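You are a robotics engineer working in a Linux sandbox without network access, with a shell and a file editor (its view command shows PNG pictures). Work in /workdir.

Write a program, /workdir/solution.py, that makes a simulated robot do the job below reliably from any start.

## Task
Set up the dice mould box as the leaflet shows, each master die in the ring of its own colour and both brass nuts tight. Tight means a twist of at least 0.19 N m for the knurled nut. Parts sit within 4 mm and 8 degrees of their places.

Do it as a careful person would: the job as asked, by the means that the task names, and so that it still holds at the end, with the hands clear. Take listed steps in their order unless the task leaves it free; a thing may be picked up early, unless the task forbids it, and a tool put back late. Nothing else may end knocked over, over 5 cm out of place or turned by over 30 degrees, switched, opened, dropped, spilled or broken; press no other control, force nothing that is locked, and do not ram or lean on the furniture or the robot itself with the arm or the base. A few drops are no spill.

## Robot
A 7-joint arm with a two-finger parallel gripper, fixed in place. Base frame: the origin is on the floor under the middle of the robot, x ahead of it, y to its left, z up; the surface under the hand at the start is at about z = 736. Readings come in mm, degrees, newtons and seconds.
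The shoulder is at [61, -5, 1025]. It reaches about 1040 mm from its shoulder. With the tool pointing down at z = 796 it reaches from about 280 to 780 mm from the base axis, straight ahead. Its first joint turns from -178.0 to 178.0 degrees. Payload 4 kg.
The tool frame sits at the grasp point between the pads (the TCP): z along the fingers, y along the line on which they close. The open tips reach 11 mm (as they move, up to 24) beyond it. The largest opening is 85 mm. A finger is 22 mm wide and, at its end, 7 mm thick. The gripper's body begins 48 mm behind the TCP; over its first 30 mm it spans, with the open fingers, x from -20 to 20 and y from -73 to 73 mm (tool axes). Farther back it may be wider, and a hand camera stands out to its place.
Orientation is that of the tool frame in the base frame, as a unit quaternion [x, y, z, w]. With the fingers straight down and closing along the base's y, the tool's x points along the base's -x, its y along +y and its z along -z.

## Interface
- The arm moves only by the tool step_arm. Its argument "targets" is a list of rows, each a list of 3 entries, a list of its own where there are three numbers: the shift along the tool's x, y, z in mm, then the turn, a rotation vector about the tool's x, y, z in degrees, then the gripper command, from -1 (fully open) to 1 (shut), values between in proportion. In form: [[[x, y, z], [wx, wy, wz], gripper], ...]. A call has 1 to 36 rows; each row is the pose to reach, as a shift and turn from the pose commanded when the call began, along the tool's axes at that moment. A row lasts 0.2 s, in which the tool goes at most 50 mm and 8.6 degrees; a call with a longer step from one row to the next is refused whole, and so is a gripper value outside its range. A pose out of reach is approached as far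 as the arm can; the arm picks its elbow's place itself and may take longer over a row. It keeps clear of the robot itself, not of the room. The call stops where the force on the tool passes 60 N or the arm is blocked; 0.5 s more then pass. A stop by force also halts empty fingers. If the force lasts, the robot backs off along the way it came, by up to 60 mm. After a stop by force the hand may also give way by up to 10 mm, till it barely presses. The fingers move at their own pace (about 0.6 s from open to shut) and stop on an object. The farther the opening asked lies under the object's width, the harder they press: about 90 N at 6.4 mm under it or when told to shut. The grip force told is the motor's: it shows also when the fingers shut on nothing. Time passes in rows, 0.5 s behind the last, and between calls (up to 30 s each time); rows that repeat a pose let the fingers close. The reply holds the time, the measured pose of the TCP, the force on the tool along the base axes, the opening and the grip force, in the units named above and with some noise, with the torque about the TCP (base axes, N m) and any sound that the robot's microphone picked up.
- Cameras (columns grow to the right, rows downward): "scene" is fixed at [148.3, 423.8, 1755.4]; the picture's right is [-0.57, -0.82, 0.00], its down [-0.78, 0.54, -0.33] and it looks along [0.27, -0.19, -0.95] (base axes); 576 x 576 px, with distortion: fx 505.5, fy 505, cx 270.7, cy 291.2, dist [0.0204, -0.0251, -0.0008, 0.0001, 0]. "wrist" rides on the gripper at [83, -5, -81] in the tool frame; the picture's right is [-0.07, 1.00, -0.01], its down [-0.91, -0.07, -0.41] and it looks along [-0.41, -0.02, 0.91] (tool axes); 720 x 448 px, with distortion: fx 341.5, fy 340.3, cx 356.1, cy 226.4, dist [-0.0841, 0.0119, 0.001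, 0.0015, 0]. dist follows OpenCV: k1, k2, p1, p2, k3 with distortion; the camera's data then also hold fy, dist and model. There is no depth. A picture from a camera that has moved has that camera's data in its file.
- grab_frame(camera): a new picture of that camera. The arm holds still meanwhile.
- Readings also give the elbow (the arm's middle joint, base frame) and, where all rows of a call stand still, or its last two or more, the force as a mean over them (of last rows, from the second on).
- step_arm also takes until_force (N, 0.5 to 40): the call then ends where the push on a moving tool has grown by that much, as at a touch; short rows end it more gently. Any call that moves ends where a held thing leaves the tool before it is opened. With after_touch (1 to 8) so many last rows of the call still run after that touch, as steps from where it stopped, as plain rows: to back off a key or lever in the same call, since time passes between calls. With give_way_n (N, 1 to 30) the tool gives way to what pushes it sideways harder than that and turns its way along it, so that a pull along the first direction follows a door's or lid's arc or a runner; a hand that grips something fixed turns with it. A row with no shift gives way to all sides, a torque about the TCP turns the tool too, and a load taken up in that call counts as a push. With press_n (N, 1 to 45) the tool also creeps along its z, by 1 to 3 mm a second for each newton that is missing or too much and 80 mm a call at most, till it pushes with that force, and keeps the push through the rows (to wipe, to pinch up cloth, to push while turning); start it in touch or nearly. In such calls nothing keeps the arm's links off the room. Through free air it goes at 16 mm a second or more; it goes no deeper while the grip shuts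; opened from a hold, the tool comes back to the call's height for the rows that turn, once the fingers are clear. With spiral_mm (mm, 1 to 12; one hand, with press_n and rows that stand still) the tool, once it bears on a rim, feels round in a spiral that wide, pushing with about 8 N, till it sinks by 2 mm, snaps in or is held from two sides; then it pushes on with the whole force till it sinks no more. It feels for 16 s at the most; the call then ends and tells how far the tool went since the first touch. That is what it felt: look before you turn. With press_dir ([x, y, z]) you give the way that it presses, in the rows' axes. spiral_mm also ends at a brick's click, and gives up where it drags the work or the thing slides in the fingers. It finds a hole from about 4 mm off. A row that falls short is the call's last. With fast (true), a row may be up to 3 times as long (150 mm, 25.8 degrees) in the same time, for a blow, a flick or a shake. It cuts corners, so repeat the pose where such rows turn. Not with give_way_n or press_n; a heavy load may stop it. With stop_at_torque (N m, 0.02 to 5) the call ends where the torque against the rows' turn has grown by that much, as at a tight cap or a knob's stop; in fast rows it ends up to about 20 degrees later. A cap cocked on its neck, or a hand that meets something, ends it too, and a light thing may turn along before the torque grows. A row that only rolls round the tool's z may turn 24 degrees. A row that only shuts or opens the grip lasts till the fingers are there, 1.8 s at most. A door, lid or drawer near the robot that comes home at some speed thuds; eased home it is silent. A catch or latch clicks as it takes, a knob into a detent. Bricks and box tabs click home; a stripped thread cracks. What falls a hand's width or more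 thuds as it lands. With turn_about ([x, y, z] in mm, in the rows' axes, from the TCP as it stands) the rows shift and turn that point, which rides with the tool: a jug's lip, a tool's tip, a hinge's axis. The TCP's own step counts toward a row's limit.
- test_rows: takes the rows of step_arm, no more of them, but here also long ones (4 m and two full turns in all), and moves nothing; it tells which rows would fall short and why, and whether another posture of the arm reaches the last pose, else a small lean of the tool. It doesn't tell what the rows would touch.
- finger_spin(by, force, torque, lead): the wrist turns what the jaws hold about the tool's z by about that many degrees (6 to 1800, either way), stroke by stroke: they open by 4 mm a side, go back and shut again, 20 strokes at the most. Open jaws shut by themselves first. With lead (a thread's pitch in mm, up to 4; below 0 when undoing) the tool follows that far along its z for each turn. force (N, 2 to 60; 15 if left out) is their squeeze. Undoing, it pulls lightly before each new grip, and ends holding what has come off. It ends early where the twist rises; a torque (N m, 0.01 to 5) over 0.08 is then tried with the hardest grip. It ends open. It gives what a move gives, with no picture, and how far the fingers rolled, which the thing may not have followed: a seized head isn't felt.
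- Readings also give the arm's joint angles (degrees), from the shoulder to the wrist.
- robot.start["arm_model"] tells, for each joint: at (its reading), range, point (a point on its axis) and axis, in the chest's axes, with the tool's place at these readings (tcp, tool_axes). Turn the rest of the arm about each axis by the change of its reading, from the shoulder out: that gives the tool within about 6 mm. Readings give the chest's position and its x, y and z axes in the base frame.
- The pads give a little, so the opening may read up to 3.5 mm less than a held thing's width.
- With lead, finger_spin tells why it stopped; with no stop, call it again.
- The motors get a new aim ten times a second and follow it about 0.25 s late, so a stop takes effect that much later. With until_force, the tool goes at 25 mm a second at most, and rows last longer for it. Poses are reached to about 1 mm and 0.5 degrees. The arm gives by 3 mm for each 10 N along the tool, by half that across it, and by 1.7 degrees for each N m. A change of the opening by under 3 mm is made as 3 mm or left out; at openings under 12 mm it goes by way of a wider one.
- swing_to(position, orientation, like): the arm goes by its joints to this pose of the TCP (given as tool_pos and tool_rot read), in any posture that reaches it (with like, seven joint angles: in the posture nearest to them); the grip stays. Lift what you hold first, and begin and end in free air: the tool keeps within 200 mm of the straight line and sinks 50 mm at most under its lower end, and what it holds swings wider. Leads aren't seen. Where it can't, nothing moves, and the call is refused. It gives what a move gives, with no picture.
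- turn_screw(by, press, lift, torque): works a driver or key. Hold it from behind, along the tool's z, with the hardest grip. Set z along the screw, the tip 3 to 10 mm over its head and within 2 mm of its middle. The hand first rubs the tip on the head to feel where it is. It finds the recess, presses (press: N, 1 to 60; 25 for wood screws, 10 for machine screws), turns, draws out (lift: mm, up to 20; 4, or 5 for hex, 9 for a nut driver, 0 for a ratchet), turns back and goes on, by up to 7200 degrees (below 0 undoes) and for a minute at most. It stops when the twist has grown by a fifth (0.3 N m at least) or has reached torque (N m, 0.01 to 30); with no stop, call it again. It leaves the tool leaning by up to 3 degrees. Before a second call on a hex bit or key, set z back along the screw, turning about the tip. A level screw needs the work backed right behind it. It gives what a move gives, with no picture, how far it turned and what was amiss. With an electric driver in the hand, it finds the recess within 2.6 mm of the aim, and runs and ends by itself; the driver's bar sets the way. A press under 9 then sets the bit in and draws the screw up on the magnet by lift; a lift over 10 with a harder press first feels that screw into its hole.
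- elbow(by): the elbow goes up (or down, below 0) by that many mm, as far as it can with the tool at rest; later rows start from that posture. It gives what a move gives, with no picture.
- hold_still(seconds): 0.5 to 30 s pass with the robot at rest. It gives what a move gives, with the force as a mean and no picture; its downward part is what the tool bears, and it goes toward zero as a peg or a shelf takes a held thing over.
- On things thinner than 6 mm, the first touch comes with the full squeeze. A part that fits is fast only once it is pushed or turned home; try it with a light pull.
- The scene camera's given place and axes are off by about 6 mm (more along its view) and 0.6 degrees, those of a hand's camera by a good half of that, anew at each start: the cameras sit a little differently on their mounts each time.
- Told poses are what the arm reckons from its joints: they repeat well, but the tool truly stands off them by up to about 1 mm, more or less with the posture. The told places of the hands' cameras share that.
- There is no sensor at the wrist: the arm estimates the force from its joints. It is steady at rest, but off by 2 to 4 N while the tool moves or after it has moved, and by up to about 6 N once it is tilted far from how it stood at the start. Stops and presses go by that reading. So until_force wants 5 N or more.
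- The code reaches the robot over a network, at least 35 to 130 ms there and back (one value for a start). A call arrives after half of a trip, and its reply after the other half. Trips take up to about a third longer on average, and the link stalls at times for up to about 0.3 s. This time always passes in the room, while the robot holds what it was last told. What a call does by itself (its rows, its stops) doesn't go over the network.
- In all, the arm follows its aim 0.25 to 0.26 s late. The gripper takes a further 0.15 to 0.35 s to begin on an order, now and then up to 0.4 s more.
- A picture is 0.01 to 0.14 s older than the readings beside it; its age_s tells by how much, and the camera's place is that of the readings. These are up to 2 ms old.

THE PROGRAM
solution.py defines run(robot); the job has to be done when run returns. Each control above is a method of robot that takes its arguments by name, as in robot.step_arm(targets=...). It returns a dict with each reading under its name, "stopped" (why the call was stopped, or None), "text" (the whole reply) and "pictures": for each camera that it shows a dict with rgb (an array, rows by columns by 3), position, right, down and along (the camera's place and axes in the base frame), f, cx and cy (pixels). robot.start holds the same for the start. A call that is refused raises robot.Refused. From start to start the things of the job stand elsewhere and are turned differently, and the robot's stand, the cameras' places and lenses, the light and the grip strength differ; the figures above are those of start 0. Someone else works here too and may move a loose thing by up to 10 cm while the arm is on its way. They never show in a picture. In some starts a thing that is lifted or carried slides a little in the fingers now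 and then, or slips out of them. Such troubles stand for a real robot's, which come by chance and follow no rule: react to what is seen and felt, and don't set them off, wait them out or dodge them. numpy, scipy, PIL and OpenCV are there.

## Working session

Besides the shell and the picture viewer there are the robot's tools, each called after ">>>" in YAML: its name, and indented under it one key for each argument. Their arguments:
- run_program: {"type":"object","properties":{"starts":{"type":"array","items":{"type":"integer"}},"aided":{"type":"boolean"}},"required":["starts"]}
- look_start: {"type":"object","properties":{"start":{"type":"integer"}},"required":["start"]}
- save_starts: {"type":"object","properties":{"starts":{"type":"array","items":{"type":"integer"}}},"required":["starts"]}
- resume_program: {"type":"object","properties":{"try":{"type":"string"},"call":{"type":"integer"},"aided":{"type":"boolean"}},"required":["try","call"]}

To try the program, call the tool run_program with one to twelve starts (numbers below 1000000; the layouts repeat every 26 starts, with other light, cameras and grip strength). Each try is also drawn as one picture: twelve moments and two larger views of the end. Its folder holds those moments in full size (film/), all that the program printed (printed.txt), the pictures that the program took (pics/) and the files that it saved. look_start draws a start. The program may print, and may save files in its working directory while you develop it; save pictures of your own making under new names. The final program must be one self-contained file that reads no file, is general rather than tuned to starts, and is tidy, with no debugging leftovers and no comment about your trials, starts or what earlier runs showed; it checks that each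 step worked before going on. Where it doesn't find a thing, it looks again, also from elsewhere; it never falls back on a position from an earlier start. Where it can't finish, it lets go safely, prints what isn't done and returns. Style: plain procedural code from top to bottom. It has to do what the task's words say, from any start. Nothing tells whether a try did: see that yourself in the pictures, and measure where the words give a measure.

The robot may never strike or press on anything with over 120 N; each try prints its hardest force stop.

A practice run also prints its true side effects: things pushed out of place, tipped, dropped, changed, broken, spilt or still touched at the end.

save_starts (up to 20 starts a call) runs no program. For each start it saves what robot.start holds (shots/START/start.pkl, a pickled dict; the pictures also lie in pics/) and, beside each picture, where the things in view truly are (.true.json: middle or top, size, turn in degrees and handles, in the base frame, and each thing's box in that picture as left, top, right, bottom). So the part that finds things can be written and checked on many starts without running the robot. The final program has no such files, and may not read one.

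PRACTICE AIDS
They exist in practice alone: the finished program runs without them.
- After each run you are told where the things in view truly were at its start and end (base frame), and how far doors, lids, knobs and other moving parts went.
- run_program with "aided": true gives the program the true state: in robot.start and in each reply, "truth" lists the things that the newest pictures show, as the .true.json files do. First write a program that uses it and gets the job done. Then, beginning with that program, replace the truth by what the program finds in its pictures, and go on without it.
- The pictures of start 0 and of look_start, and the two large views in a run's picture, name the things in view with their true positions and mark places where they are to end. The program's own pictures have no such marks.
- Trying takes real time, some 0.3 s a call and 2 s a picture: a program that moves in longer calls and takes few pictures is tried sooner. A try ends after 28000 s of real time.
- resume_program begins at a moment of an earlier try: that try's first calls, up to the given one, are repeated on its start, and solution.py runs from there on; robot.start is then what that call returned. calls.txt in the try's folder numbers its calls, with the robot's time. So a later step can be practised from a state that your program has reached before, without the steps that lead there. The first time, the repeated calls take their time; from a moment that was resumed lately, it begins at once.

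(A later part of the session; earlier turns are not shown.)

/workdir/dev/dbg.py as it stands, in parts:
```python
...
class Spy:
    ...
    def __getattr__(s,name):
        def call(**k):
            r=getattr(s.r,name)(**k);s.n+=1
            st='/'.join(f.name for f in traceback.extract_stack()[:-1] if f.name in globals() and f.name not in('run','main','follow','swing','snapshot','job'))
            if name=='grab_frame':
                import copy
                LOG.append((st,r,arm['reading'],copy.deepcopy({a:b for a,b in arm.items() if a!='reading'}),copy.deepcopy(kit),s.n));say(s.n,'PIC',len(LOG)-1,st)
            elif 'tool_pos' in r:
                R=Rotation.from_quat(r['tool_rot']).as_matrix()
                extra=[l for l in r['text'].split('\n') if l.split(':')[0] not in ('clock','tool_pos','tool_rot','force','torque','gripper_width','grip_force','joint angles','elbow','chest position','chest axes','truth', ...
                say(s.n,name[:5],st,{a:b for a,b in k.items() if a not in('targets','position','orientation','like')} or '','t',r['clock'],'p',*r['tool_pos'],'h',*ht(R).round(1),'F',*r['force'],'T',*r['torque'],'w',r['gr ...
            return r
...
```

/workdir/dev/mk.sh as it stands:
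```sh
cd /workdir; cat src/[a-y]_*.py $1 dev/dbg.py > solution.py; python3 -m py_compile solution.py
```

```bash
    above = np.r_[position[:2], max(position[2], level)]
    inward = -along(bearing(position))
    return next((above + inward * shift for shift in range(0, 200, 5) if posture(above + inward * shift, axes, 4) is not None), above)


def travel(robot, position, axes):
    """Go up clear of everything on the table, across, and down to the pose."""
    level = kit["table"] + CLEAR_HEIGHT + (30 if arm["held"] and arm["held"]["part"]["kind"] in WALLS else 0)
    start, old_axes = arm["aim"]
    above = raised(position, axes, level)
    arrived = start[2] > level - 5 or glide(robot, raised(start, old_axes, level))
    arrived = arrived and swing(robot, above, axes)
    if not (arrived and (np.allclose(above, position) or glide(robot, position, axes))):
        raise Setback("the arm did not get there")
E
python3 - <<'E'
s=open('/workdir/src_old/c_camera.py').read()
def cut(s,a,b): i=s.index(a);j=s.index(b,i);return s[:i]+s[j:]
def rep(s,a,b):
    assert a in s,a
    return s.replace(a,b)
i=s.index('def snapshot');j=s.index('def camera_pose')
s=s[:i]+'''def snapshot(robot):
    picture = robot.grab_frame(camera="wrist")["pictures"]["wrist"]
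    view = dict(picture, rgb=(picture["rgb"] * arm["balance"]).astype(np.float32),
                open=np.ones(picture["rgb"].shape[:2], np.float32))
    position, axes = tool_pose()
    return masked(view, [box_corners(low - arm["mount_doubt"], high + arm["mount_doubt"]) @ axes.T + position
                         for low, high in hand_boxes(arm["reading"]["gripper_width"])[:6]])


def masked(view, clouds):
    """The view without what these convex bodies hide."""
    hidden = np.zeros(view["open"].shape, np.uint8)
    for cloud in clouds:
        cv2.fillConvexPoly(hidden, cv2.convexHull(project(view, cloud).round().astype(np.int32)), 1)
    return dict(view, open=view["open"] * (1 - hidden))


'''+s[j:]
s=cut(s,'def box_corners','# ---------------------------------------------------------------- colours')
s=cut(s,'# A pose is','def top_view').replace('to pictures\ndef','to pictures\n\ndef')
s=cut(s,'def rectangle_edges','def hollow')
s=cut(s,'def turned_body','def round_edges')
s=rep(s,'turned_body(PROFILES[shape_of(kind)])','pieces(kind)[0]')
s=rep(s,'''    return edges[good, :3], (pixels + normals * offset[:, None])[good], normals[good], visible.sum()''',
'''    return edges[good], (pixels + normals * offset[:, None])[good], normals[good], edges[visible]''')
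s=rep(s,'''            return np.concatenate([((project(view, placed(view.get("anchor", values), points)) - pixels) * normals).sum(axis=1)
                                   for view, (points, pixels, normals, _) in zip(views, found)])''',
'''            return np.concatenate([((project(view, placed(view.get("anchor", values), edges[:, :3])) - pixels) * normals).sum(axis=1)
                                   for view, (edges, pixels, normals, _) in zip(views, found)])''')
s=rep(s,'''        share = (abs(misses(change)) < 1).sum() / max(sum(item[3] for item in found), 12)
    return (start + change @ free)[:7], share''',
'''        fitting = abs(misses(change)) < 1
    hits, visible = (np.bincount(abs(edges[:, 3]) > abs(edges[:, 4]), minlength=2) for edges in
                     (np.vstack([item[0] for item in found])[fitting], np.vstack([item[3] for item in found])))
    return (start + change @ free)[:7], min(hits.sum() / max(visible.sum(), 10), *((hits + 4) / (visible + 4)))''')
s=rep(s,'Returns the pose and the share of the visible outline that was found.','Returns the pose and the share of the visible outline that was found, lengthwise and crosswise.')
open('/workdir/src/c_camera.py','w').write(s)

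s=open('/workdir/src_old/d_find.py').read()
s=rep(s,'usual = 2 * PROFILES[shape_of(kind)][0][0]','usual = WIDTHS[shape_of(kind)]')
i=s.index('def note_parts');j=s.index('def calibrate')
s=s[:i]+'''def note_parts(views, examined):
    """Add the small parts that these pictures show and that are not known yet."""
    for kind, point, fitness in sorted((part for view in views for part in spot_parts(view)), key=lambda part: -part[2]):
        if 200 < np.linalg.norm((point - arm["shoulder"])[:2]) < 1000 and \\
                all(np.linalg.norm(point - part["pose"][:3]) > 18 for part in kit["loose"] if part["kind"] != "frame"):
            kit["loose"].append(dict(kind=kind, pose=pose_from(point, np.eye(3)), fitness=fitness, examined=examined))


def note_mat(views):
    """Note the places well inside the mat and within easy reach."""
    grid, mat = top_view(views, mat_colour, np.r_[kit["middle"][:2], kit["table"]], 600, 10)
    mat = cv2.morphologyEx((mat > 0).astype(np.uint8), cv2.MORPH_CLOSE, np.ones((7, 7), np.uint8))
    reach = np.linalg.norm((grid - arm["shoulder"])[..., :2], axis=2)
    kit["mat"] = grid[(cv2.erode(mat, np.ones((13, 13), np.uint8)) > 0) & (reach > 400) & (reach < 670)]


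'''+s[j:]
s=s[:s.index('def contrast')]+'''def find_slab(robot, kind, rough, radius):
    """Locate the rack or the frame from straight above a rough pose; None if it is not there."""
    colour, pattern, edges, thickness = {"rack": (rack_colour, rack_pattern, rack_edges, RACK_THICKNESS),
                                         "frame": (frame_colour, frame_pattern, frame_edges, FRAME_THICKNESS)}[kind]
    centre = np.r_[rough[:2], kit["table"] + thickness * kit["scale"]]
    view = look_at(robot, centre, 330)
    pose, _ = search([view], colour, pattern, 160, centre, radius, 3, range(0, 180, 3), [kit["scale"]])
    pose, _ = search([view], colour, pattern, 160, pose[:3], 8, 1, pose[5] + np.arange(-3, 4), [kit["scale"]])
    pose, share = fit([view], warmth, edges, pose, [3, 3, 0.3, 0, 0, 2, 0], (6, 3, 2))
    say('#', kind, pose, share)
    return (pose if share > 0.5 else None), view


def find_walls(robot, views):
    """Locate the rack and the walls in its slots."""
    rough, _ = search(views, rack_colour, rack_pattern, 170, kit["middle"] + UP * RACK_THICKNESS, 550, 3,
                      range(0, 180, 4), [kit["scale"]])
    rack, view = find_slab(robot, "rack", rough, 50)
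    if rack is None:
        return
    ends = np.array([[[x, y, 0] for x in np.r_[-86:-68, 68:86]] for y in SLOTS])
    wood = sample(warmth(view), project(view, placed(rack, ends))).mean(axis=1)
    say('# wood', wood)
    kit["rack"] = rack
    for rank, slot in enumerate(SLOTS[np.argsort(wood)]):
        kit["loose"].append(dict(kind="long wall" if rank < 2 else "short wall", fitness=1, examined=True,
                                 pose=np.r_[placed(rack, [0, slot, -SLOT_DEPTH]), rack[3:]]))


def find_frame(robot, views):
    rough, _ = search(views, frame_colour, frame_pattern, 170, kit["middle"] + UP * FRAME_THICKNESS, 550, 3,
                      range(0, 180, 4), [kit["scale"]])
    pose, _ = find_slab(robot, "frame", rough, 130)
    if pose is not None:
        kit["loose"].append(dict(kind="frame", pose=pose, fitness=1, examined=True))


def survey(robot):
    """Look over the whole table, from another side each time, for whatever is not known yet."""
    views = look_round(robot, (0, 13, -13, 26, -26)[kit["surveys"] % 5])
    kit["surveys"] += 1
    first = "plate" not in kit
    if first:
        learn_light(views)
        if not find_plate(robot, views):
            raise Setback("the plate was not found")
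        note_mat(views)
    note_parts(views, first)
    if "rack" not in kit:
        find_walls(robot, views)
    if all(part["kind"] != "frame" for part in kit["loose"] + kit["fitted"]):
        find_frame(robot, views)


def without_parts(view, parts):
    """The view without these fitted parts and what the hand holds."""
    things = [(part["kind"], on_plate(part["place"])) for part in parts]
    things += [(arm["held"]["part"]["kind"], held_pose())] if arm["held"] else []
    return masked(view, [placed(pose, piece) for kind, pose in things for piece in pieces(kind)])


def track_plate(view, guess):
    """Correct the plate's pose by a picture; False if it is not about where it was expected."""
    pose, share = fit([without_parts(view, kit["fitted"])], greyness, plate_edges, guess, [3, 3, 0.3, 0, 0, 1, 0], (7, 4, 2))
    say('# plate', (pose - guess)[[0, 1, 2, 5]], round(share, 2))
    if share > 0.5:
        kit["plate"][[0, 1, 5]] = pose[[0, 1, 5]]
    return share > 0.5


def find_plate_again(robot):
    """Find the plate after it has been moved, by the frame if that covers it."""
    covered = any(part["kind"] == "frame" for part in kit["fitted"])
    colour, pattern, height = (frame_colour, frame_pattern, FRAME_HEIGHT) if covered else (plate_colour, plate_pattern, 0)
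    pose = on_plate([0, 0, height, 0])
    for side in (0, 60, -60):
        view = look_at(robot, pose[:3], 400, side)
        views = [without_parts(view, [])]
        pose, _ = search(views, colour, pattern, 160, pose[:3], 140, 2.5, kit["plate"][5] + np.arange(-60, 61, 3), [kit["scale"]])
        pose, _ = search(views, colour, pattern, 160, pose[:3], 8, 1, pose[5] + np.arange(-3, 4), [kit["scale"]])
        if track_plate(view, np.r_[pose[:2], kit["plate"][2:5], pose[5:]]):
            return
    raise Setback("the plate was not found again")


def floor_at(point):
    """The height of the flat surface under a point."""
    slabs = [(kit["plate"], PLATE, (0, 0))] + [(kit[name], RACK, (0, 0)) for name in kit if name == "rack"]
    slabs += [(part["pose"], FRAME, WINDOW) for part in kit["loose"] if part["kind"] == "frame"]
    slabs += [(on_plate(part["place"]), FRAME, WINDOW) for part in kit["fitted"] if part["kind"] == "frame"]
    heights = [kit["table"]]
    for pose, outer, inner in slabs:
        x, y, _ = (point[:3] - pose[:3]) @ axes_of(pose) / pose[6]
        heights += [pose[2]] if within(x, y, outer) > within(x, y, inner) else []
    return max(heights)


def match_silhouette(views, kind, poses, radius):
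    """Of these poses, each slid by up to radius, the one whose silhouette agrees best, and that agreement."""
    cell, rim = 0.7, 70
    centre = body(kind, poses[0]).mean(axis=0)
    plans = [top_view([view], lambda view: part_colour(view, kind), centre, (int(radius / cell) + rim) * cell, cell) for view in views]
    best = (None, -1.0)
    for pose in poses:
        scores = 0
        for view, (grid, picture) in zip(views, plans):
            eye = camera_pose(view)[0]
            inside = np.zeros((2 * rim + 1, 2 * rim + 1), np.float32)
            for piece in pieces(kind):
                rays = placed(pose, piece) - eye
                shadow = eye + rays * (centre[2] - eye[2]) / rays[:, 2:] - centre
                cv2.fillConvexPoly(inside, cv2.convexHull((shadow[:, :2] / cell + rim).round().astype(np.int32)), 1)
            template = 2 * inside - cv2.dilate(inside, np.ones((11, 11), np.uint8))
            scores = scores + cv2.matchTemplate(picture, template / abs(template).sum() / len(views), cv2.TM_CCORR)
        _, score, _, (column, row) = cv2.minMaxLoc(scores)
        if score > best[1]:
            best = np.r_[pose[:3] + grid[row + rim, column + rim] - centre, pose[3:]], score
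    return best


def contrast(view, kind, pose, backdrop):
    """A picture in which this part is light and the backdrop, lit or shaded, is dark."""
    if kind == "cone":
        return -view["rgb"][..., 1]
    inner = placed(pose, pieces(kind)[0] * [0.6, 0.6, 1])
    colour = np.median(sample(view["rgb"], project(view, inner)[None])[0], axis=0)
    weights = colour - backdrop * (colour @ backdrop) / (backdrop @ backdrop)
    return view["rgb"] @ (1.5 * weights / (np.linalg.norm(weights) + 1e-6)).astype(np.float32)


def locate(views, kind, poses, radius):
    """The exact pose of a round part that lies about in one of these poses; None if it does not."""
    rough, agreement = match_silhouette(views, kind, poses, radius)
    backdrop = kit["mat_rgb"] if floor_at(rough) == kit["table"] else np.ones(3)
    leeway = 8 if abs(axes_of(rough)[2, 2]) < 0.95 else 0
    pose, share = fit(views, lambda view: contrast(view, kind, rough, backdrop),
                      lambda view, pose: round_edges(view, pose, kind), rough, [2, 2, 0.3 + leeway / 8, 0, leeway, leeway, 0], (6, 3, 2))
    say('# locate', kind, pose[:6], 'moved', (pose - poses[0])[:2], 'fit', (pose - rough)[:2], 'agree %.2f share %.2f' % (agreement, share))
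    return pose if agreement > 0.35 and share > 0.5 else None


def examine(robot, part):
    """Find out from several sides how a round part stands or lies; None if it is not there."""
    kind = part["kind"]
    middle = body(kind, part["pose"]).mean(axis=0)
    views = []
    for side, pitch in ((-50, 25), (50, 25), (0, -25), (0, 0), (-25, 35), (25, 35), (0, 15)):
        tool = viewpoint(middle, 260, bearing(middle) + side, pitch)
        if len(views) < 3 and posture(*tool) is not None:
            travel(robot, raised(*tool, kit["table"] + CLEAR_HEIGHT - 10), tool[1])
            views.append(without_parts(snapshot(robot), [other for other in kit["fitted"] if other["kind"] == kind]))
    pitches = (58, 90) if kind == "nut" else (90,)
    poses = []
    for pitch, yaw in [(0, 0), (180, 0)][:1 + (kind == "nut")] + [(pitch, yaw) for pitch in pitches for yaw in range(0, 360, 12)]:
        pose = np.r_[0, 0, 0, 0, pitch, yaw, kit["scale"]]
        points = body(kind, pose)
        pose[:3] = np.r_[(middle - points.mean(axis=0))[:2], floor_at(middle) - points[:, 2].min()]
        poses.append(pose)
    return locate(views, kind, poses, 22) if views else None
'''
s=rep(s,'def learn_light','''def look_at(robot, point, distance, side=0):
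    """A picture of this point from as straight above as the arm allows."""
    for pitch in (0, 10, -10, 20, -20, 30, -30, 40):
        tool = viewpoint(point, distance * arm["focal"] / 350, bearing(point) + side, pitch)
        if posture(*tool) is not None:
            travel(robot, *tool)
            return snapshot(robot)
    raise Setback("it is out of the camera's reach")


def learn_light''')
s=rep(s,'''    arm["balance"] = white.mean() / white
    for view in views:
        view["rgb"] *= arm["balance"]
    colours *= arm["balance"]
''','''    for values in [arm["balance"], colours] + [view["rgb"] for view in views]:
        values *= white.mean() / white
''')
s=rep(s,'''    arm["mount_doubt"] = 1.0
''','''    kit["middle"][2] = kit["table"]
    arm["mount_doubt"] = 1.0
''')
open('/workdir/src/d_find.py','w').write(s)
E
cat > src/e_plan.py <<'E'


# ---------------------------------------------------------------- choosing a grip

def obstacles(but=None):
    """Points on everything that stands on the table, but one part."""
    clouds = [placed(kit["plate"], block((*-PLATE, 0), (*PLATE, 0)))]
    clouds += [placed(kit["plate"], block((x - 2.5, -2.5, 0), (x + 2.5, 2.5, STUD_HEIGHT), (5, 5, 5))) for x, _ in STUDS]
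    clouds += [placed(kit["rack"], block((*-RACK, 0), (*RACK, 0)))] if "rack" in kit else []
    clouds += [body(part["kind"], part["pose"]) for part in kit["loose"] if part is not but]
    clouds += [body(part["kind"], on_plate(part["place"])) for part in kit["fitted"]]
    return np.vstack(clouds)


def awkwardness(position, axes, opening, points):
    """How near the open hand comes to the table or these points, and how far its wrist is turned; infinite if it won't do."""
    if posture(position, axes) is None:
        return np.inf
    boxes = hand_boxes(opening)
    middles, halves = boxes.mean(axis=1), (boxes[:, 1] - boxes[:, 0]) / 2
    bottoms = position[2] + middles @ axes[2] - halves @ abs(axes[2])
    near = points[(points[:, 2] > bottoms.min() - 0.5) & (np.linalg.norm(points - position, axis=1) < 220)]
    local = (near - position) @ axes
    gap = np.linalg.norm(np.maximum(abs(local[:, None] - middles) - halves, 0), axis=2).min(initial=bottoms[4:].min() - kit["table"])
    return np.inf if gap < 1 else max(8 - gap, 0) ** 2 / 2 + abs(wrap(azimuth(axes[:, 1]) + 90 - bearing(position))) / 60


def pad_place(part, handle, axes, upward, pad_height):
    """The tool position at which the pads cover most of the handle, and that cover (0 to 1).

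    The pads stay clear of what the part rests on, and pad_height above its lowest point once upward points up.
    """
    points = body(part["kind"], part["pose"])
    line = placed(part["pose"], np.linspace(*handle, 15))
    offsets = block((-12, 0, -12), (12, 0, 12), (1, 1, 0.5))
    tips = line.mean(axis=0) + offsets @ axes.T
    local = (line - tips[:, None]) @ axes
    cover = np.clip(np.minimum(11 - abs(local[..., 0]), -local[..., 2]), 0, 3).mean(axis=1) / 3 - 0.003 * abs(offsets[:, 0])
    for normal, least in ((UP, 1.6), (upward, pad_height)):
        cover[tips @ normal - 11 * abs(axes[:, 0] @ normal) < (points @ normal).min() + least] = 0
    return tips[cover.argmax()] - tip_reach(width_of(part)) * axes[:, 2], cover.max()


def width_of(part):
    return WIDTHS[shape_of(part["kind"])] * kit["scale"]


def approaches(part):
    """The headings from which the jaws can take a part, each with the angle by which it leans back toward the wrist."""
    axis = axes_of(part["pose"])[:, 2]
    if shape_of(part["kind"]) not in PROFILES:
        return [(part["pose"][5] + side, 0) for side in (0, 180)]
    if abs(axis[2]) > 0.95:
        return [(bearing(part["pose"]) + side, 0 if axis[2] > 0 else 90) for side in range(-150, 151, 15)]
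    lean = np.degrees(np.arccos(axis[2]))
    return [(azimuth(axis) + 180, lean), (azimuth(axis), -lean)]


def plan(part, goals, pad_height, tilts, stand_up=True):
    """The best way to take a part and to bring it to one of the goals; None if there is none.

    A goal is the point that the part is to rest on and the heading of the hand there.
    """
    points, width, pose = obstacles(part), width_of(part), part["pose"]
    grips = []
    for heading, lean in approaches(part):
        for tilt in tilts:
            axes, last_tilt = hand(heading, tilt), tilt - lean * stand_up
            upward = axes @ hand(0, last_tilt)[2]
            for handle in HANDLES[shape_of(part["kind"])] if -40 < last_tilt < 70 else []:
                position, cover = pad_place(part, handle, axes, upward, pad_height)
                cost = abs(tilt) / 8 + abs(handle[0][0]) / 10 + 1 / max(cover, 1e-3)
                cost += max(awkwardness(position - back * axes[:, 2], axes, width + 11, points) for back in (0, 50))
                if cost < 60:
                    grips.append(dict(cost=cost, position=position, axes=axes, last_tilt=last_tilt,
                                      rise=pose[:3] @ upward - (body(part["kind"], pose) @ upward).min()))
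    best = dict(cost=np.inf)
    for grip in sorted(grips, key=lambda grip: grip["cost"])[:12]:
        origin = (pose[:3] - grip["position"]) @ grip["axes"]
        for point, heading in goals if grip["cost"] + 2 < best["cost"] else []:
            axes = hand(heading, grip["last_tilt"])
            cost = grip["cost"] + awkwardness(point + UP * grip["rise"] - axes @ origin, axes, width + 7, points)
            if cost < best["cost"] - 0.01:
                best = dict(grip, cost=cost, point=point, heading=heading)
    say('# plan', part["kind"], len(grips), {k: np.round(v, 1) for k, v in best.items() if k in ('cost', 'last_tilt', 'point', 'heading')}, ht(best['axes']) if 'axes' in best else '')
    return best if "point" in best else None


def free_spots(part):
    """Goals on clear patches of the mat near a part."""
    room = cKDTree(obstacles(part)[:, :2]).query(kit["mat"][:, :2])[0]
    merit = np.minimum(room, 65) - 0.08 * np.linalg.norm(kit["mat"] - part["pose"][:3], axis=1)
    goals = []
    for _ in range(4):
        point = kit["mat"][merit.argmax()]
        merit[np.linalg.norm(kit["mat"] - point, axis=1) < 70] = -np.inf
        goals += [(point, bearing(point) + side) for side in (0, -30, 30, -60, 60, -100, 100, -150, 150)]
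    return goals
E
cat > src/f_handle.py <<'E'


# ---------------------------------------------------------------- taking and fitting parts

def forget(part):
    kit["loose"] = [other for other in kit["loose"] if other is not part]


def choose(robot, kind):
    """A loose part of this kind whose pose is known."""
    while kit["doubtful"]:
        view = look_at(robot, np.r_[kit["doubtful"].pop()[:2], kit["table"]], 380)
        note_parts([view], False)
    if all(part["kind"] != kind for part in kit["loose"]):
        survey(robot)
    for part in sorted((part for part in kit["loose"] if part["kind"] == kind), key=lambda part: -part["fitness"]):
        pose = part["pose"] if part["examined"] else examine(robot, part)
        if pose is not None:
            part.update(pose=pose, examined=True)
            return part
        forget(part)
    raise Setback("it was not found")


def pose_seen(view, part):
    """The pose of a part by the last picture before it is taken; None if it has gone."""
    if part["kind"] in WALLS:
        rack, share = fit([view], warmth, rack_edges, kit["rack"], [1, 1, 0.3, 0, 0, 0.3, 0], (4, 2))
        say('# rack', rack - kit["rack"], share)
        slot = (part["pose"][:3] - kit["rack"][:3]) @ axes_of(kit["rack"]) / kit["scale"]
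        return np.r_[placed(rack, slot), rack[3:]] if share > 0.5 else part["pose"]
    if part["kind"] == "frame":
        pose, share = fit([view], warmth, frame_edges, part["pose"], [3, 3, 0.3, 0, 0, 2, 0], (7, 4, 2))
        say('# frame', pose - part["pose"], share)
        return pose if share > 0.6 else None
    return locate([view], part["kind"], [part["pose"]], 18)


def take(robot, part, grip):
    """Look at the part from close by, grip it and lift it."""
    position, axes, width = grip["position"], grip["axes"], width_of(part)
    set_jaws(robot, width + 11)
    travel(robot, position - 50 * axes[:, 2], axes)
    pose = pose_seen(snapshot(robot), part)
    if pose is None:
        forget(part)
        kit["doubtful"].append(part["pose"][:3])
        raise Setback("it is not where it was seen")
    swivel = turn([0, 0, wrap(pose[5] - part["pose"][5], 180)])
    position, axes = pose[:3] + swivel @ (position - part["pose"][:3]), swivel @ axes
    position[2], part["pose"] = grip["position"][2], pose
    if np.linalg.norm(position - grip["position"]) > 3 and awkwardness(position, axes, width + 11, obstacles(part)) > grip["cost"] + 10:
        raise Setback("it has to be taken from another side")
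    if glide(robot, position - 36 * axes[:, 2], axes) and glide(robot, position, pace=5, until_force=9):
        gripped = set_jaws(robot, width - 6)
        if abs(gripped - width) < 3 and arm["reading"]["grip_force"] > 15:
            position, axes = tool_pose()
            arm["held"] = dict(part=part, width=gripped, axes=(swivel @ grip["axes"]).T @ axes_of(pose), origin=(pose[:3] - position) @ axes)
            arm["held"]["origin"][1] = (pose[:3] - arm["aim"][0]) @ arm["aim"][1][:, 1]
    forget(part)
    if not arm["held"]:
        kit["doubtful"].append(pose[:3])
        raise Setback("the fingers did not get hold of it")
    snapshot(robot)  #DBG
    glide(robot, arm["aim"][0] + UP * 20, pace=7)


def tool_for(point, heading, grip):
    """The tool pose that brings the held part to rest on a point."""
    axes = hand(heading, grip["last_tilt"])
    if shape_of(arm["held"]["part"]["kind"]) not in PROFILES:
        facing = 0 if arm["held"]["axes"][0, 0] > 0 else 180
        axes = turn([0, 0, heading + facing]) @ arm["held"]["axes"].T
    return point + UP * grip["rise"] - axes @ arm["held"]["origin"], axes


def release(robot):
    """Open the fingers and draw them away."""
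    width, arm["held"] = arm["held"]["width"], None
    set_jaws(robot, width + 7)
    glide(robot, arm["aim"][0] + UP * 55, pace=20)


def set_down(robot, position, axes):
    """Lower the held part till it rests, at about this tool pose, and leave it there."""
    travel(robot, position + UP * 20, axes)
    glide(robot, position - UP * 3, pace=2, until_force=5)
    part, pose = arm["held"]["part"], held_pose()
    release(robot)
    upright = axes_of(pose)[2, 2] > 0.95
    if upright:
        pose[3:5] = 0
    pose[2] += floor_at(pose) - body(part["kind"], pose)[:, 2].min()
    kit["loose"].append(dict(part, pose=pose, fitness=9, examined=upright))


def rearrange(robot, part):
    """Stand a part up within easy reach, or else lay it so that this can be done next."""
    goals = free_spots(part)
    grip = plan(part, goals, 2.0, range(-35, 66, 5))
    if grip is None and abs(axes_of(part["pose"])[2, 2]) < 0.95:
        grip = plan(part, goals, 1.6, range(-30, 61, 10), stand_up=False)
    if grip is None:
        raise Setback("there is no room for the fingers")
    take(robot, part, grip)
    set_down(robot, *tool_for(grip["point"], grip["heading"], grip))


def check_hold(view):
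    """See how the part sits in the fingers by now."""
    kind, guess = arm["held"]["part"]["kind"], held_pose()
    if kind == "frame":
        pose, share = fit([view], warmth, frame_edges, guess, [3, 3, 4, 3, 4, 1, 0], (16, 12, 8, 5, 3, 2))
        say('# hold', pose - guess, share)
        if share < 0.5:
            raise Setback("it has slid in the fingers")
        position, axes = tool_pose()
        arm["held"].update(origin=(pose[:3] - position) @ axes, axes=axes.T @ axes_of(pose))
    elif kind not in WALLS:
        pose, share = fit([view], lambda view: contrast(view, kind, guess, np.ones(3)),
                          lambda view, pose: round_edges(view, pose, kind), guess, [0.2, 0.2, 3, 0, 0, 0, 0], (8, 4, 2))
        say('# hold', (pose - guess)[:3], round(share, 2))


def push_home(robot, position, depth):
    """Lower the held part to the tool position at which it is home, feeling for the opening if it meets the rim."""
    for _ in range(3):
        glide(robot, position + UP * min(depth + 4, arm["aim"][0][2] - position[2]), pace=4, until_force=7) and \
            glide(robot, position - UP * 4, pace=1.2, until_force=7)
        short = tool_pose()[0][2] - position[2]
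        say('# short', round(short, 1), (tool_pose()[0] - position)[:2])
        if short < 1.8:
            return
        options = dict(spiral_mm=3) if short > depth - 2.5 else {}
        step(robot, np.zeros((6, 2, 3)), press_n=16, **options)
        arm["aim"] = tool_pose()
        position = np.r_[arm["aim"][0][:2], position[2]]
        if arm["aim"][0][2] - position[2] < 1.8:
            return
    raise Setback("it did not go into its seat")


def stands_there(view, kind, pose):
    """Whether a picture shows a round part in this pose."""
    heights = np.linspace(0.55, 0.8, 8) * HEIGHTS[shape_of(kind)]
    points = circle_edges((0, 0), 8, HEIGHTS["nut"])[:, :3] if kind == "nut" else np.outer(heights, UP)
    share = sample(part_colour(view, kind), project(view, placed(pose, points))[None]).mean()
    say('# stands', share)
    return share > 0.3


def fit_part(robot, kind, place):
    """One attempt to bring a part of this kind to its place, [x, y, z, yaw]; False if it was only made ready for that."""
    part, shape = choose(robot, kind), shape_of(kind)
    seat = np.add(place, [0, 0, np.vstack(pieces(kind))[:, 2].min(), 0])
    sides = range(0, 360, 15) if shape in PROFILES else (0, 180)
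    if kind == "nut":
        sides = azimuth(place) + np.array([0, -45, 45])
    goals = [(on_plate(seat)[:3], on_plate(seat)[5] + side) for side in sides]
    upright = axes_of(part["pose"])[2, 2] > 0.95
    grip = upright and plan(part, goals, PAD_HEIGHTS[shape] * kit["scale"], (0,) if shape in PROFILES else range(0, 46, 5))
    if not grip and shape not in PROFILES:
        raise Setback("it is out of reach")
    if not grip:
        rearrange(robot, part)
        return False
    side = grip["heading"] - kit["plate"][5]
    take(robot, part, grip)
    depth = SEAT_DEPTHS[shape] * kit["scale"]
    hover = UP * (16 + (WALL_HEIGHT * kit["scale"] if kind == "short wall" else depth))
    for _ in range(3):
        position, axes = tool_for(on_plate(seat)[:3], kit["plate"][5] + side, grip)
        travel(robot, position + UP * 70, axes)
        glide(robot, position + hover, pace=5, until_force=9)
        view = snapshot(robot)
        check_hold(view)
        if track_plate(view, kit["plate"]):
            break
        find_plate_again(robot)
    else:
        raise Setback("the plate could not be made out")
    position, axes = tool_for(on_plate(seat)[:3], kit["plate"][5] + side, grip)
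    glide(robot, position + hover - UP * 4, axes)
    push_home(robot, position, depth)
    release(robot)
    kit["fitted"].append(dict(kind=kind, place=place))
    view = snapshot(robot)
    track_plate(view, kit["plate"])
    if shape in PROFILES and not stands_there(view, kind, on_plate(place)):
        kit["fitted"].pop()
        kit["doubtful"].append(position)
        raise Setback("it does not stand in its place")
    return True


def let_go(robot):
    """Free the hand after a setback: a held part is put down in a safe place."""
    if not arm["held"]:
        set_jaws(robot, max(arm["opening"], arm["reading"]["gripper_width"] + 4))
    glide(robot, arm["aim"][0] + UP * 20, pace=7)
    if arm["held"]:
        part = arm["held"]["part"]
        if shape_of(part["kind"]) in PROFILES:
            point, heading = free_spots(part)[0]
            axes = turn([0, 0, heading - azimuth(arm["aim"][1][:, 1]) - 90]) @ arm["aim"][1]
            point = point + UP * (held_pose()[2] - body(part["kind"], held_pose())[:, 2].min())
        else:
            point, axes = part["pose"][:3], arm["held"]["home"]
        set_down(robot, point - axes @ arm["held"]["origin"], axes)


def persist(robot, name, action, *arguments):
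    """Repeat an action till it tells of success, freeing the hand after each setback."""
    for _ in range(10):
        try:
            if action(robot, *arguments) is not False:
                return
        except (Setback, robot.Refused) as setback:
            print(f"{name}: {setback}")
            say('# SETBACK', name, setback)
            try:
                let_go(robot)
            except (Setback, robot.Refused) as another:
                print(f"{name}: {another}")
    raise Setback(f"{name} failed again and again")
E
cat > src/g_nuts.py <<'E'


# ---------------------------------------------------------------- the nuts

def reach_nut(robot, stud, turned):
    """Put the open fingers round the nut on a stud, with the wrist wound back for a full stroke."""
    height = STUD_HEIGHT - SEAT_DEPTHS["nut"] + PAD_HEIGHTS["nut"] - turned / 360
    place = [*stud, max(height, FRAME_HEIGHT + PAD_HEIGHTS["nut"]), 0]
    width = WIDTHS["nut"] * kit["scale"]
    if not track_plate(look_at(robot, on_plate([*1.1 * stud, 0, 0])[:3], 300), kit["plate"]):
        find_plate_again(robot)
    position = on_plate(place)[:3] + UP * tip_reach(width)
    set_jaws(robot, width + 11)
    travel(robot, position + UP * 25, hand(bearing(position) + STROKE / 2))
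    if not glide(robot, position, pace=4, until_force=9):
        raise Setback("the fingers met something on their way to the nut")


def grip_nut(robot):
    if abs(set_jaws(robot, 0) - WIDTHS["nut"] * kit["scale"]) > 4:
        raise Setback("the nut is not between the fingers")


def open_round_nut(robot):
    set_jaws(robot, WIDTHS["nut"] * kit["scale"] + 9)


def stroke_left():
    position, axes = arm["aim"]
    return wrap(azimuth(axes[:, 0]) - bearing(position)) + STROKE / 2


def wind_back(robot):
    open_round_nut(robot)
    roll(robot, stroke_left() - STROKE)
    grip_nut(robot)


def run_down(robot, nut, angle):
    """Spin a nut that is still clear of the frame till it has been turned by this angle in all."""
    while nut["turned"] < angle - 5:
        if stroke_left() < 30:
            wind_back(robot)
        stroke = min(stroke_left(), angle - nut["turned"])
        before = stroke_left()
        free = roll(robot, stroke, stroke / 360, stop_at_torque=0.35)
        nut["turned"] += before - stroke_left()
        if not free:
            return


def tighten(robot, nut):
    """Turn a nut slowly till it bears the twist, bearing down on it so that the plate does not turn along."""
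    while nut["turned"] < 3600:
        if stroke_left() < 50:
            wind_back(robot)
        before = stroke_left()
        roll(robot, 0, 7)
        if roll(robot, before - 20, before / 360, pace=8, stop_at_torque=0.28):
            roll(robot, 0, -7)
        else:
            roll(robot, 0, 7)
            twists = []
            while len(twists) < 8 and stroke_left() > 0 and min(twists[-2:] + [0] * (len(twists) < 2)) < TIGHT:
                roll(robot, 2.5)
                twists.append(arm["reading"]["torque"][2])
            say('# twists', twists, nut["turned"] + before - stroke_left())
            glide(robot, *tool_pose())
            if min(twists[-2:]) >= TIGHT:
                nut["turned"] += before - stroke_left()
                return
        nut["turned"] += before - stroke_left()
    raise Setback("the nut does not come tight")


def work_nut(robot, nut, free_angle, tight, ease_for=None):
    """Run a nut down to free_angle and, if asked, tighten it.

    A stud stands outside the wall, so its nut levers the far end of the frame up against the other nut.
    With ease_for, that other nut, it is then eased again by as much as lets the frame lie flat.
    """
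    reach_nut(robot, nut["stud"], nut["turned"])
    grip_nut(robot)
    run_down(robot, nut, free_angle)
    if tight:
        tighten(robot, nut)
    if ease_for:
        angle = 60 + 0.1 * (nut["turned"] - ease_for["turned"])
        if stroke_left() + angle > STROKE:
            open_round_nut(robot)
            roll(robot, stroke_left())
            grip_nut(robot)
        roll(robot, -angle, -angle / 360)
        nut["turned"] -= angle
    open_round_nut(robot)
    snapshot(robot)  #DBG
    glide(robot, arm["aim"][0] + UP * 55, pace=20)
E
cat > src/z_run.py <<'E'


# ---------------------------------------------------------------- the job

def steps():
    """The leaflet's steps in their order, as name, action and arguments."""
    first, second = (dict(stud=stud, turned=0.0) for stud in STUDS)
    places = [(colour, [*SOCKETS[kit["rings"].index(colour)], -SEAT_DEPTHS["die"], 0]) for colour in DICE]
    places += [("cone", [*hole, -SEAT_DEPTHS["cone"], 0]) for hole in CONE_HOLES]
    places += [("long wall", [0, side * GROOVE[1], -SEAT_DEPTHS["long wall"], 0]) for side in (1, -1)]
    places += [("short wall", [side * GROOVE[0], 0, -SEAT_DEPTHS["short wall"], 90]) for side in (1, -1)]
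    places += [("frame", [0, 0, FRAME_HEIGHT, 0])]
    places += [("nut", [*stud, STUD_HEIGHT - SEAT_DEPTHS["nut"], 0]) for stud in STUDS]
    return [(f"fitting the {kind} die" if kind in DICE else f"fitting a {kind}", fit_part, kind, place) for kind, place in places] + [
        ("running the first nut down", work_nut, first, 5 * STROKE, False),
        ("running the second nut down", work_nut, second, 6 * STROKE, True, first),
        ("tightening the first nut", work_nut, first, 6 * STROKE, True),
        ("tightening the second nut", work_nut, second, 0, True),
        ("checking the first nut", work_nut, first, 0, True)]


def run(robot):
    learn_arm(robot.start)
    scene = robot.start["pictures"]["scene"]
    table = 740.0
    middle = scene["position"] + np.array(scene["along"]) * (table - scene["position"][2]) / scene["along"][2]
    kit.clear()
    kit.update(table=table, middle=middle, scale=1.0, loose=[], fitted=[], doubtful=[], surveys=0)
    to_do = [("finding the kit", survey)]
    try:
        persist(robot, *to_do[0])
        say('# kit', kit['plate'], arm['mount_error'], kit['rings'], *['\n# %s %s %.2f' % (p['kind'], p['pose'][:2], p['fitness']) for p in kit['loose']])
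        to_do = steps()
        while to_do:
            say('## ', to_do[0][0], arm['reading']['clock'])
            persist(robot, *to_do[0])
            to_do.pop(0)
        look_at(robot, kit["plate"][:3], 330)
        print("The mould box is set up and both nuts are tight.")
    except Setback as setback:
        print(f"Stopped: {setback}. Not done: " + ", ".join(item[0] for item in to_do))
E
python3 - <<'E'
p='/workdir/src/f_handle.py';s=open(p).read()
s=s.replace('dict(part=part, width=gripped, axes=','dict(part=part, width=gripped, home=axes, axes=');open(p,'w').write(s)
E
cat >> dev/off.py <<'E'
QUIET=[False]
def say(*a):
    if not QUIET[0]: print(*a)
def ht(R): return np.degrees([np.arctan2(R[0,1],-R[1,1]),np.arctan2(R[2,0],-R[2,2]),R[2,1]])
def at(e):
    arm.clear();kit.clear();import copy;arm.update(copy.deepcopy(e[3]));kit.update(copy.deepcopy(e[4]));return mk(e)
E
cat > dev/t5.py <<'E'
from off import *
QUIET[0]=True
N={'four':'red','six-':'orange','eigh':'yellow','ten-':'green','perc':'pink','twel':'blue','twen':'purple','regi':'cone','shor':'short wall','long':'long wall','clam':'frame','knur':'nut'}
exec(open('src/z_run.py').read())
for n in list(range(26))+[27]:
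    begin(n);T=truth(n);s=T[0]['size'][0]/256;z=T[0]['foot_top_z'][0];t0=time.time()
    kit.update(table=z,scale=s,plate=np.r_[T[0]['centre'][:2],z+18*s,0,0,T[0]['yaw'],s],fitted=[],rings=list(DICE))
    kit['loose']=[dict(kind=N[t['name'][:4]],pose=np.r_[t['centre'][:2],t['foot_top_z'][0]+8*s*('clamp' in t['name']),0,0,t['yaw'],s]) for t in T[1:]]
    g=block((-200,-800,z),(900,800,z),(10,10,1));r=np.linalg.norm((g-arm['shoulder'])[:,:2],axis=1);kit['mat']=g[(r>400)&(r<670)&(np.linalg.norm(g-kit['plate'][:3],axis=1)<500)]
    out=[]
    for _,act,*a in steps()[:18]:
        kind,place=a;shape=shape_of(kind);P=[p for p in kit['loose'] if p['kind']==kind]
        if P:
            part=P[0];seat=np.add(place,[0,0,np.vstack(pieces(kind))[:,2].min(),0])
            goals=[(on_plate(seat)[:3],on_plate(seat)[5]+x) for x in (range(0,360,15) if shape in PROFILES else (0,180))]
            g=plan(part,goals,PAD_HEIGHTS[shape]*s,(0,) if shape in PROFILES else range(0,46,5))
            if g: out.append('%s%d'%(kind[0],g['cost'])+('/%d'%g['last_tilt'] if g['last_tilt'] else ''))
            else:
                g=plan(part,free_spots(part),2,range(-35,66,5));out.append(kind[0].upper()+('%d/%d'%(g['cost'],g['last_tilt']) if g else '-FAIL'))
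            forget(part)
        kit['fitted'].append(dict(kind=kind,place=place))
    print(n,*out,'%.0fs'%(time.time()-t0))
E
python3 dev/t5.py
```

```text
0 P3/15 b2 P3/10 g3 Y3/15 o12 R2/10 c2 c2 c7 C2/10 l2 l2 s5 s5 3s
1 P2/5 b2 P3/15 G2/5 y11 o11 r3 c2 c2 C2/5 c5 l2 l2 s4 s5 3s
2 p2 b3 p3 g3 y13 o13 r3 c2 C3/15 c7 c7 l3 l4/10 s4 s4 2s
3 p3 b3 p3 g3 y8 o8 R3/15 c2 c2 C2/5 c4 l3 l3 s4 s4 2s
4 p3 b3 P2/10 g3 y8 O2/5 r4 c2 c2 c5 c5 l3 l3 s4 s4 2s
5 p3 B3/15 P2/10 G2/5 y14 o14 r3 c2 c3 c9 c9 l3 l3 s4 s4 3s
6 P5/30 B4/25 P3/15 g2 y14 o14 R2/10 c2 c2 c8 c8 l3 l3 s4 s5 3s
7 p2 b2 P3/15 g4 y11 O3/15 r2 c2 C2/5 C4/25 c6 l2 l2 s5 s5 2s
8 p2 B2/5 P5/30 G2/10 y12 O4/25 r3 c2 c2 c6 c6 l3 l3 s4 s4 3s
9 p2 b3 P2/5 g3 Y4/20 o14 R4/20 c2 c3 c9 C3/15 l3 l3 s5 s5 2s
10 P3/15 B1/0 p2 g3 y10 O7/40 r2 c2 C2/5 c5 C2/5 l2 l2 s5 s5 3s
11 p2 b3 p3 g2 y11 o11 r4 c2 C3/20 c4 c4 l3 l3 s4 s4 1s
12 p2 b3 p3 g2 Y4/20 o10 r3 C2/10 C2/10 c3 c4 l3 l3 s4 s4 2s
13 p2 b3 p3 g2 y13 O3/15 r3 C2/5 c2 c7 c6 l3 l3 s4 s4 2s
14 p2 b3 P5/30 g2 y11 o11 r4 c2 c2 c4 c4 l3 l3 s4 s4 1s
15 P2/5 b3 P2/10 g2 y12 o11 r4 C3/15 C2/5 c5 c6 l3 l3 s4 s4 3s
16 p2 b3 p3 G2/10 y11 O4/25 r3 c2 C2/5 c4 C2/10 l3 l3 s4 s4 2s
17 p2 B2/5 p3 g3 y14 o14 r4 C3/15 c2 c8 C2/5 l3 l3 s4 s4 3s
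18 p2 b2 p2 g3 y11 o11 R5/30 c3 c2 c6 c5 l2 l2 s5 s5 2s
19 p2 b3 P4/25 g2 Y2/5 o15 r4 C3/15 C2/10 c9 c9 l3 l3 s4 s5 3s
20 P4/25 B2/10 p3 g3 Y2/5 o9 R5/30 c2 c2 c2 c4 l3 l3 s4 s5 2s
21 p2 b2 p2 G3/15 Y4/25 o8 r3 C2/5 c2 c3 c3 l2 l2 s5 s5 2s
22 p2 b2 p2 G4/20 y13 o13 r3 c2 c2 c9 c8 l2/5 l4/15 s5 s5 2s
23 p3 B3/15 p3 g3 Y4/20 o8 r4 C3/20 c2 c2 c3 l3 l3 s4 s4 2s
24 p2 b3 P4/20 g2 y14 o14 R4/20 C2/5 C2/5 C5/30 c9 l3 l3 s4 s4 3s
25 P4/20 b3 p3 g3 y9 O3/15 R3/15 C3/20 c2 c3 c3 l3 l3 s4 s4 2s
27 p2 b2 p2 G2/5 y9 o9 r3 c2 c2 C4/25 c3 l2 l2 s4 s5 2s
```

```bash
cd /workdir && sed -i "s/not in('run','main','follow','swing','snapshot','job')/not in('run','main','step','swing','snapshot','job','persist','fit_part','glide','travel')/" dev/dbg.py && sh dev/mk.sh src/z_run.py
```

```text
(no output)
```

>>> run_program:
  starts: [0,3,6]

```text
start 0: the program crashed; ended at 48 s after 24 calls; force stops 0; side effects: none; picture: runs/016_start0/film.png
truly, at the start (base frame, mm): mould plate middle [489.0, 135.0, 776.0], turned 8.0 degrees; four-sided master die middle [554.0, 571.0, 753.0], turned -100.0 degrees; six-sided master die middle [359.0, 445.0, 757.0], turned 152.0 degrees; eight-sided master die middle [537.0, 638.0, 756.0], turned -30.0 degrees; ten-sided master die middle [340.0, 527.0, 756.0], turned -93.0 degrees; percentile master die middle [663.0, 478.0, 756.0], turned -70.0 degrees; twelve-sided master die middle [316.0, 360.0, 756.0], turned 20.0 degrees; twenty-sided master die middle [620.0, 536.0, 757.0], turned -162.0 degrees; register cone middle [299.0, 445.0, 747.0], turned -60.0 degrees; register cone middle [487.0, 388.0, 747.0], turned 69.0 degrees; register cone middle [489.0, 499.0, 747.0], turned 55.0 degrees; register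 cone middle [689.0, 445.0, 747.0], turned -21.0 degrees; short mould wall middle [539.0, -76.0, 766.0], turned -83.0 degrees; short mould wall middle [578.0, -72.0, 766.0], turned -83.0 degrees; long mould wall middle [617.0, -67.0, 766.0], turned -83.0 degrees; long mould wall middle [656.0, -63.0, 766.0], turned -83.0 degrees
truly, at the end (base frame, mm): mould plate middle [489.0, 135.0, 776.0], turned 8.0 degrees; four-sided master die middle [554.0, 571.0, 753.0], turned -100.0 degrees; six-sided master die middle [359.0, 445.0, 757.0], turned 152.0 degrees; eight-sided master die middle [537.0, 638.0, 756.0], turned -30.0 degrees; ten-sided master die middle [340.0, 527.0, 756.0], turned -93.0 degrees; percentile master die middle [663.0, 478.0, 756.0], turned -70.0 degrees; twelve-sided master die middle [316.0, 360.0, 756.0], turned 20.0 degrees; twenty-sided master die middle [620.0, 536.0, 757.0], turned -162.0 degrees; register cone middle [299.0, 445.0, 747.0], turned -60.0 degrees; register cone middle [487.0, 388.0, 747.0], turned 69.0 degrees; register cone middle [489.0, 499.0, 747.0], turned 55.0 degrees; register cone middle [689.0, 445.0, 747.0], turned -21.0 degrees; short mould wall middle [539.0, -76.0, 766.0], turned -83.0 degrees; short mould wall middle [578.0, -72.0, 766.0], turned -83.0 degrees; long mould wall middle [617.0, -67.0, 766.0], turned -83.0 degrees; long mould wall middle [656.0, -63.0, 766.0], turned -83.0 degrees
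real 31
Traceback (most recent call last):
  File "solution.py", line 1341, in run
    try: job(Spy(robot))
         ~~~^^^^^^^^^^^^
  File "solution.py", line 1304, in run
    persist(robot, *to_do[0])
    ~~~~~~~^^^^^^^^^^^^^^^^^^
  File "solution.py", line 1167, in persist
    if action(robot, *arguments) is not False:
       ~~~~~~^^^^^^^^^^^^^^^^^^^
  File "solution.py", line 739, in survey
    if not find_plate(robot, views):
           ~~~~~~~~~~^^^^^^^^^^^^^^
  File "solution.py", line 677, in find_plate
    pose = calibrate(close, rough) if len(close) > 2 else None
           ~~~~~~~~~^^^^^^^^^^^^^^
  File "solution.py", line 657, in calibrate
    pose, share = fit(views + pads, lambda view: -view["rgb"][..., 1] if "anchor" in view else greyness(view),
                  ~~~^^^^^^^^^^^^^^^^^^^^^^^^^^^^^^^^^^^^^^^^^^^^^^^^^^^^^^^^^^^^^^^^^^^^^^^^^^^^^^^^^^^^^^^^^
  File "solution.py", line 561, in fit
    (np.vstack([item[0] for item in found])[fitting], np.vstack([item[3] for item in found])))
     ~~~~~~~~~^^^^^^^^^^^^^^^^^^^^^^^^^^^^^
ValueError: all the input array dimensions except for the concatenation axis must match exactly, but along dimension 1, the array at index 0 has size 6 and the array at index 5 has size 9

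start 3: the program ran to its end; ended at 99 s after 90 calls; force stops 0; side effects: none; picture: runs/016_start3/film.png
truly, at the start (base frame, mm): mould plate middle [560.0, 144.0, 783.0], turned -82.0 degrees; four-sided master die middle [769.0, 355.0, 758.0], turned -81.0 degrees; six-sided master die middle [471.0, 306.0, 763.0], turned 34.0 degrees; eight-sided master die middle [363.0, 394.0, 762.0], turned 101.0 degrees; ten-sided master die middle [474.0, 518.0, 761.0], turned -60.0 degrees; percentile master die middle [693.0, 289.0, 761.0], turned -122.0 degrees; twelve-sided master die middle [553.0, 326.0, 762.0], turned 139.0 degrees; twenty-sided master die middle [329.0, 111.0, 762.0], turned 48.0 degrees; register cone middle [393.0, 259.0, 752.0], turned 166.0 degrees; register cone middle [398.0, 482.0, 752.0], turned 154.0 degrees; register cone middle [657.0, 445.0, 752.0], turned -135.0 degrees; register cone middle [629.0, 333.0, 752.0], turned -174.0 degrees; short mould wall middle [552.0, -142.0, 773.0], turned -84.0 degrees; short mould wall middle [595.0, -137.0, 773.0], turned -84.0 degrees; long mould wall middle [637.0, -132.0, 773.0], turned -84.0 degrees; long mould wall middle [680.0, -128.0, 773.0], turned -84.0 degrees
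truly, at the end (base frame, mm): mould plate middle [560.0, 144.0, 783.0], turned -82.0 degrees; four-sided master die middle [769.0, 355.0, 758.0], turned -81.0 degrees; six-sided master die middle [471.0, 306.0, 763.0], turned 34.0 degrees; eight-sided master die middle [363.0, 394.0, 762.0], turned 101.0 degrees; ten-sided master die middle [474.0, 518.0, 761.0], turned -60.0 degrees; percentile master die middle [693.0, 289.0, 761.0], turned -122.0 degrees; twelve-sided master die middle [553.0, 326.0, 762.0], turned 139.0 degrees; twenty-sided master die middle [329.0, 111.0, 762.0], turned 48.0 degrees; register cone middle [393.0, 259.0, 752.0], turned 166.0 degrees; register cone middle [398.0, 482.0, 752.0], turned 154.0 degrees; register cone middle [657.0, 445.0, 752.0], turned -135.0 degrees; register cone middle [629.0, 333.0, 752.0], turned -174.0 degrees; short mould wall middle [552.0, -142.0, 773.0], turned -84.0 degrees; short mould wall middle [595.0, -137.0, 773.0], turned -84.0 degrees; long mould wall middle [637.0, -132.0, 773.0], turned -84.0 degrees; long mould wall middle [680.0, -128.0, 773.0], turned -84.0 degrees
finding the kit: it found no way there; nothing moved
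finding the kit: it found no way there; nothing moved
finding the kit: it found no way there; nothing moved
finding the kit: it found no way there; nothing moved
finding the kit: it found no way there; nothing moved
finding the kit: it found no way there; nothing moved
finding the kit: it found no way there; nothing moved
finding the kit: it found no way there; nothing moved
finding the kit: it found no way there; nothing moved
finding the kit: it found no way there; nothing moved
Stopped: finding the kit failed again and again. Not done: finding the kit
real 71

start 6: the program crashed; ended at 48 s after 25 calls; force stops 0; side effects: none; picture: runs/016_start6/film.png
truly, at the start (base frame, mm): mould plate middle [575.0, 179.0, 771.0], turned -85.0 degrees; four-sided master die middle [678.0, 457.0, 748.0], turned 7.0 degrees; six-sided master die middle [418.0, 458.0, 752.0], turned -110.0 degrees; eight-sided master die middle [419.0, 394.0, 752.0], turned 124.0 degrees; ten-sided master die middle [621.0, 387.0, 751.0], turned -167.0 degrees; percentile master die middle [552.0, 621.0, 751.0], turned -93.0 degrees; twelve-sided master die middle [716.0, 526.0, 751.0], turned 8.0 degrees; twenty-sided master die middle [577.0, 697.0, 752.0], turned 42.0 degrees; register cone middle [406.0, 207.0, 742.0], turned -3.0 degrees; register cone middle [491.0, 572.0, 742.0], turned -156.0 degrees; register cone middle [481.0, 402.0, 742.0], turned -57.0 degrees; register cone middle [521.0, 503.0, 742.0], turned 46.0 degrees; short mould wall middle [512.0, -42.0, 762.0], turned -90.0 degrees; short mould wall middle [552.0, -42.0, 762.0], turned -90.0 degrees; long mould wall middle [591.0, -41.0, 762.0], turned -90.0 degrees; long mould wall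 middle [630.0, -41.0, 762.0], turned -90.0 degrees
truly, at the end (base frame, mm): mould plate middle [575.0, 179.0, 771.0], turned -85.0 degrees; four-sided master die middle [678.0, 457.0, 748.0], turned 7.0 degrees; six-sided master die middle [418.0, 458.0, 752.0], turned -110.0 degrees; eight-sided master die middle [419.0, 394.0, 752.0], turned 124.0 degrees; ten-sided master die middle [621.0, 387.0, 751.0], turned -167.0 degrees; percentile master die middle [552.0, 621.0, 751.0], turned -93.0 degrees; twelve-sided master die middle [716.0, 526.0, 751.0], turned 8.0 degrees; twenty-sided master die middle [577.0, 697.0, 752.0], turned 42.0 degrees; register cone middle [406.0, 207.0, 742.0], turned -3.0 degrees; register cone middle [491.0, 572.0, 742.0], turned -156.0 degrees; register cone middle [481.0, 402.0, 742.0], turned -57.0 degrees; register cone middle [521.0, 503.0, 742.0], turned 46.0 degrees; short mould wall middle [512.0, -42.0, 762.0], turned -90.0 degrees; short mould wall middle [552.0, -42.0, 762.0], turned -90.0 degrees; long mould wall middle [591.0, -41.0, 762.0], turned -90.0 degrees; long mould wall middle [630.0, -41.0, 762.0], turned -90.0 degrees
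real 31
Traceback (most recent call last):
  File "solution.py", line 1341, in run
    try: job(Spy(robot))
         ~~~^^^^^^^^^^^^
  File "solution.py", line 1304, in run
    persist(robot, *to_do[0])
    ~~~~~~~^^^^^^^^^^^^^^^^^^
  File "solution.py", line 1167, in persist
    if action(robot, *arguments) is not False:
       ~~~~~~^^^^^^^^^^^^^^^^^^^
  File "solution.py", line 739, in survey
    if not find_plate(robot, views):
           ~~~~~~~~~~^^^^^^^^^^^^^^
  File "solution.py", line 677, in find_plate
    pose = calibrate(close, rough) if len(close) > 2 else None
           ~~~~~~~~~^^^^^^^^^^^^^^
  File "solution.py", line 657, in calibrate
    pose, share = fit(views + pads, lambda view: -view["rgb"][..., 1] if "anchor" in view else greyness(view),
                  ~~~^^^^^^^^^^^^^^^^^^^^^^^^^^^^^^^^^^^^^^^^^^^^^^^^^^^^^^^^^^^^^^^^^^^^^^^^^^^^^^^^^^^^^^^^^
  File "solution.py", line 561, in fit
    (np.vstack([item[0] for item in found])[fitting], np.vstack([item[3] for item in found])))
     ~~~~~~~~~^^^^^^^^^^^^^^^^^^^^^^^^^^^^^
ValueError: all the input array dimensions except for the concatenation axis must match exactly, but along dimension 1, the array at index 0 has size 6 and the array at index 5 has size 9
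```

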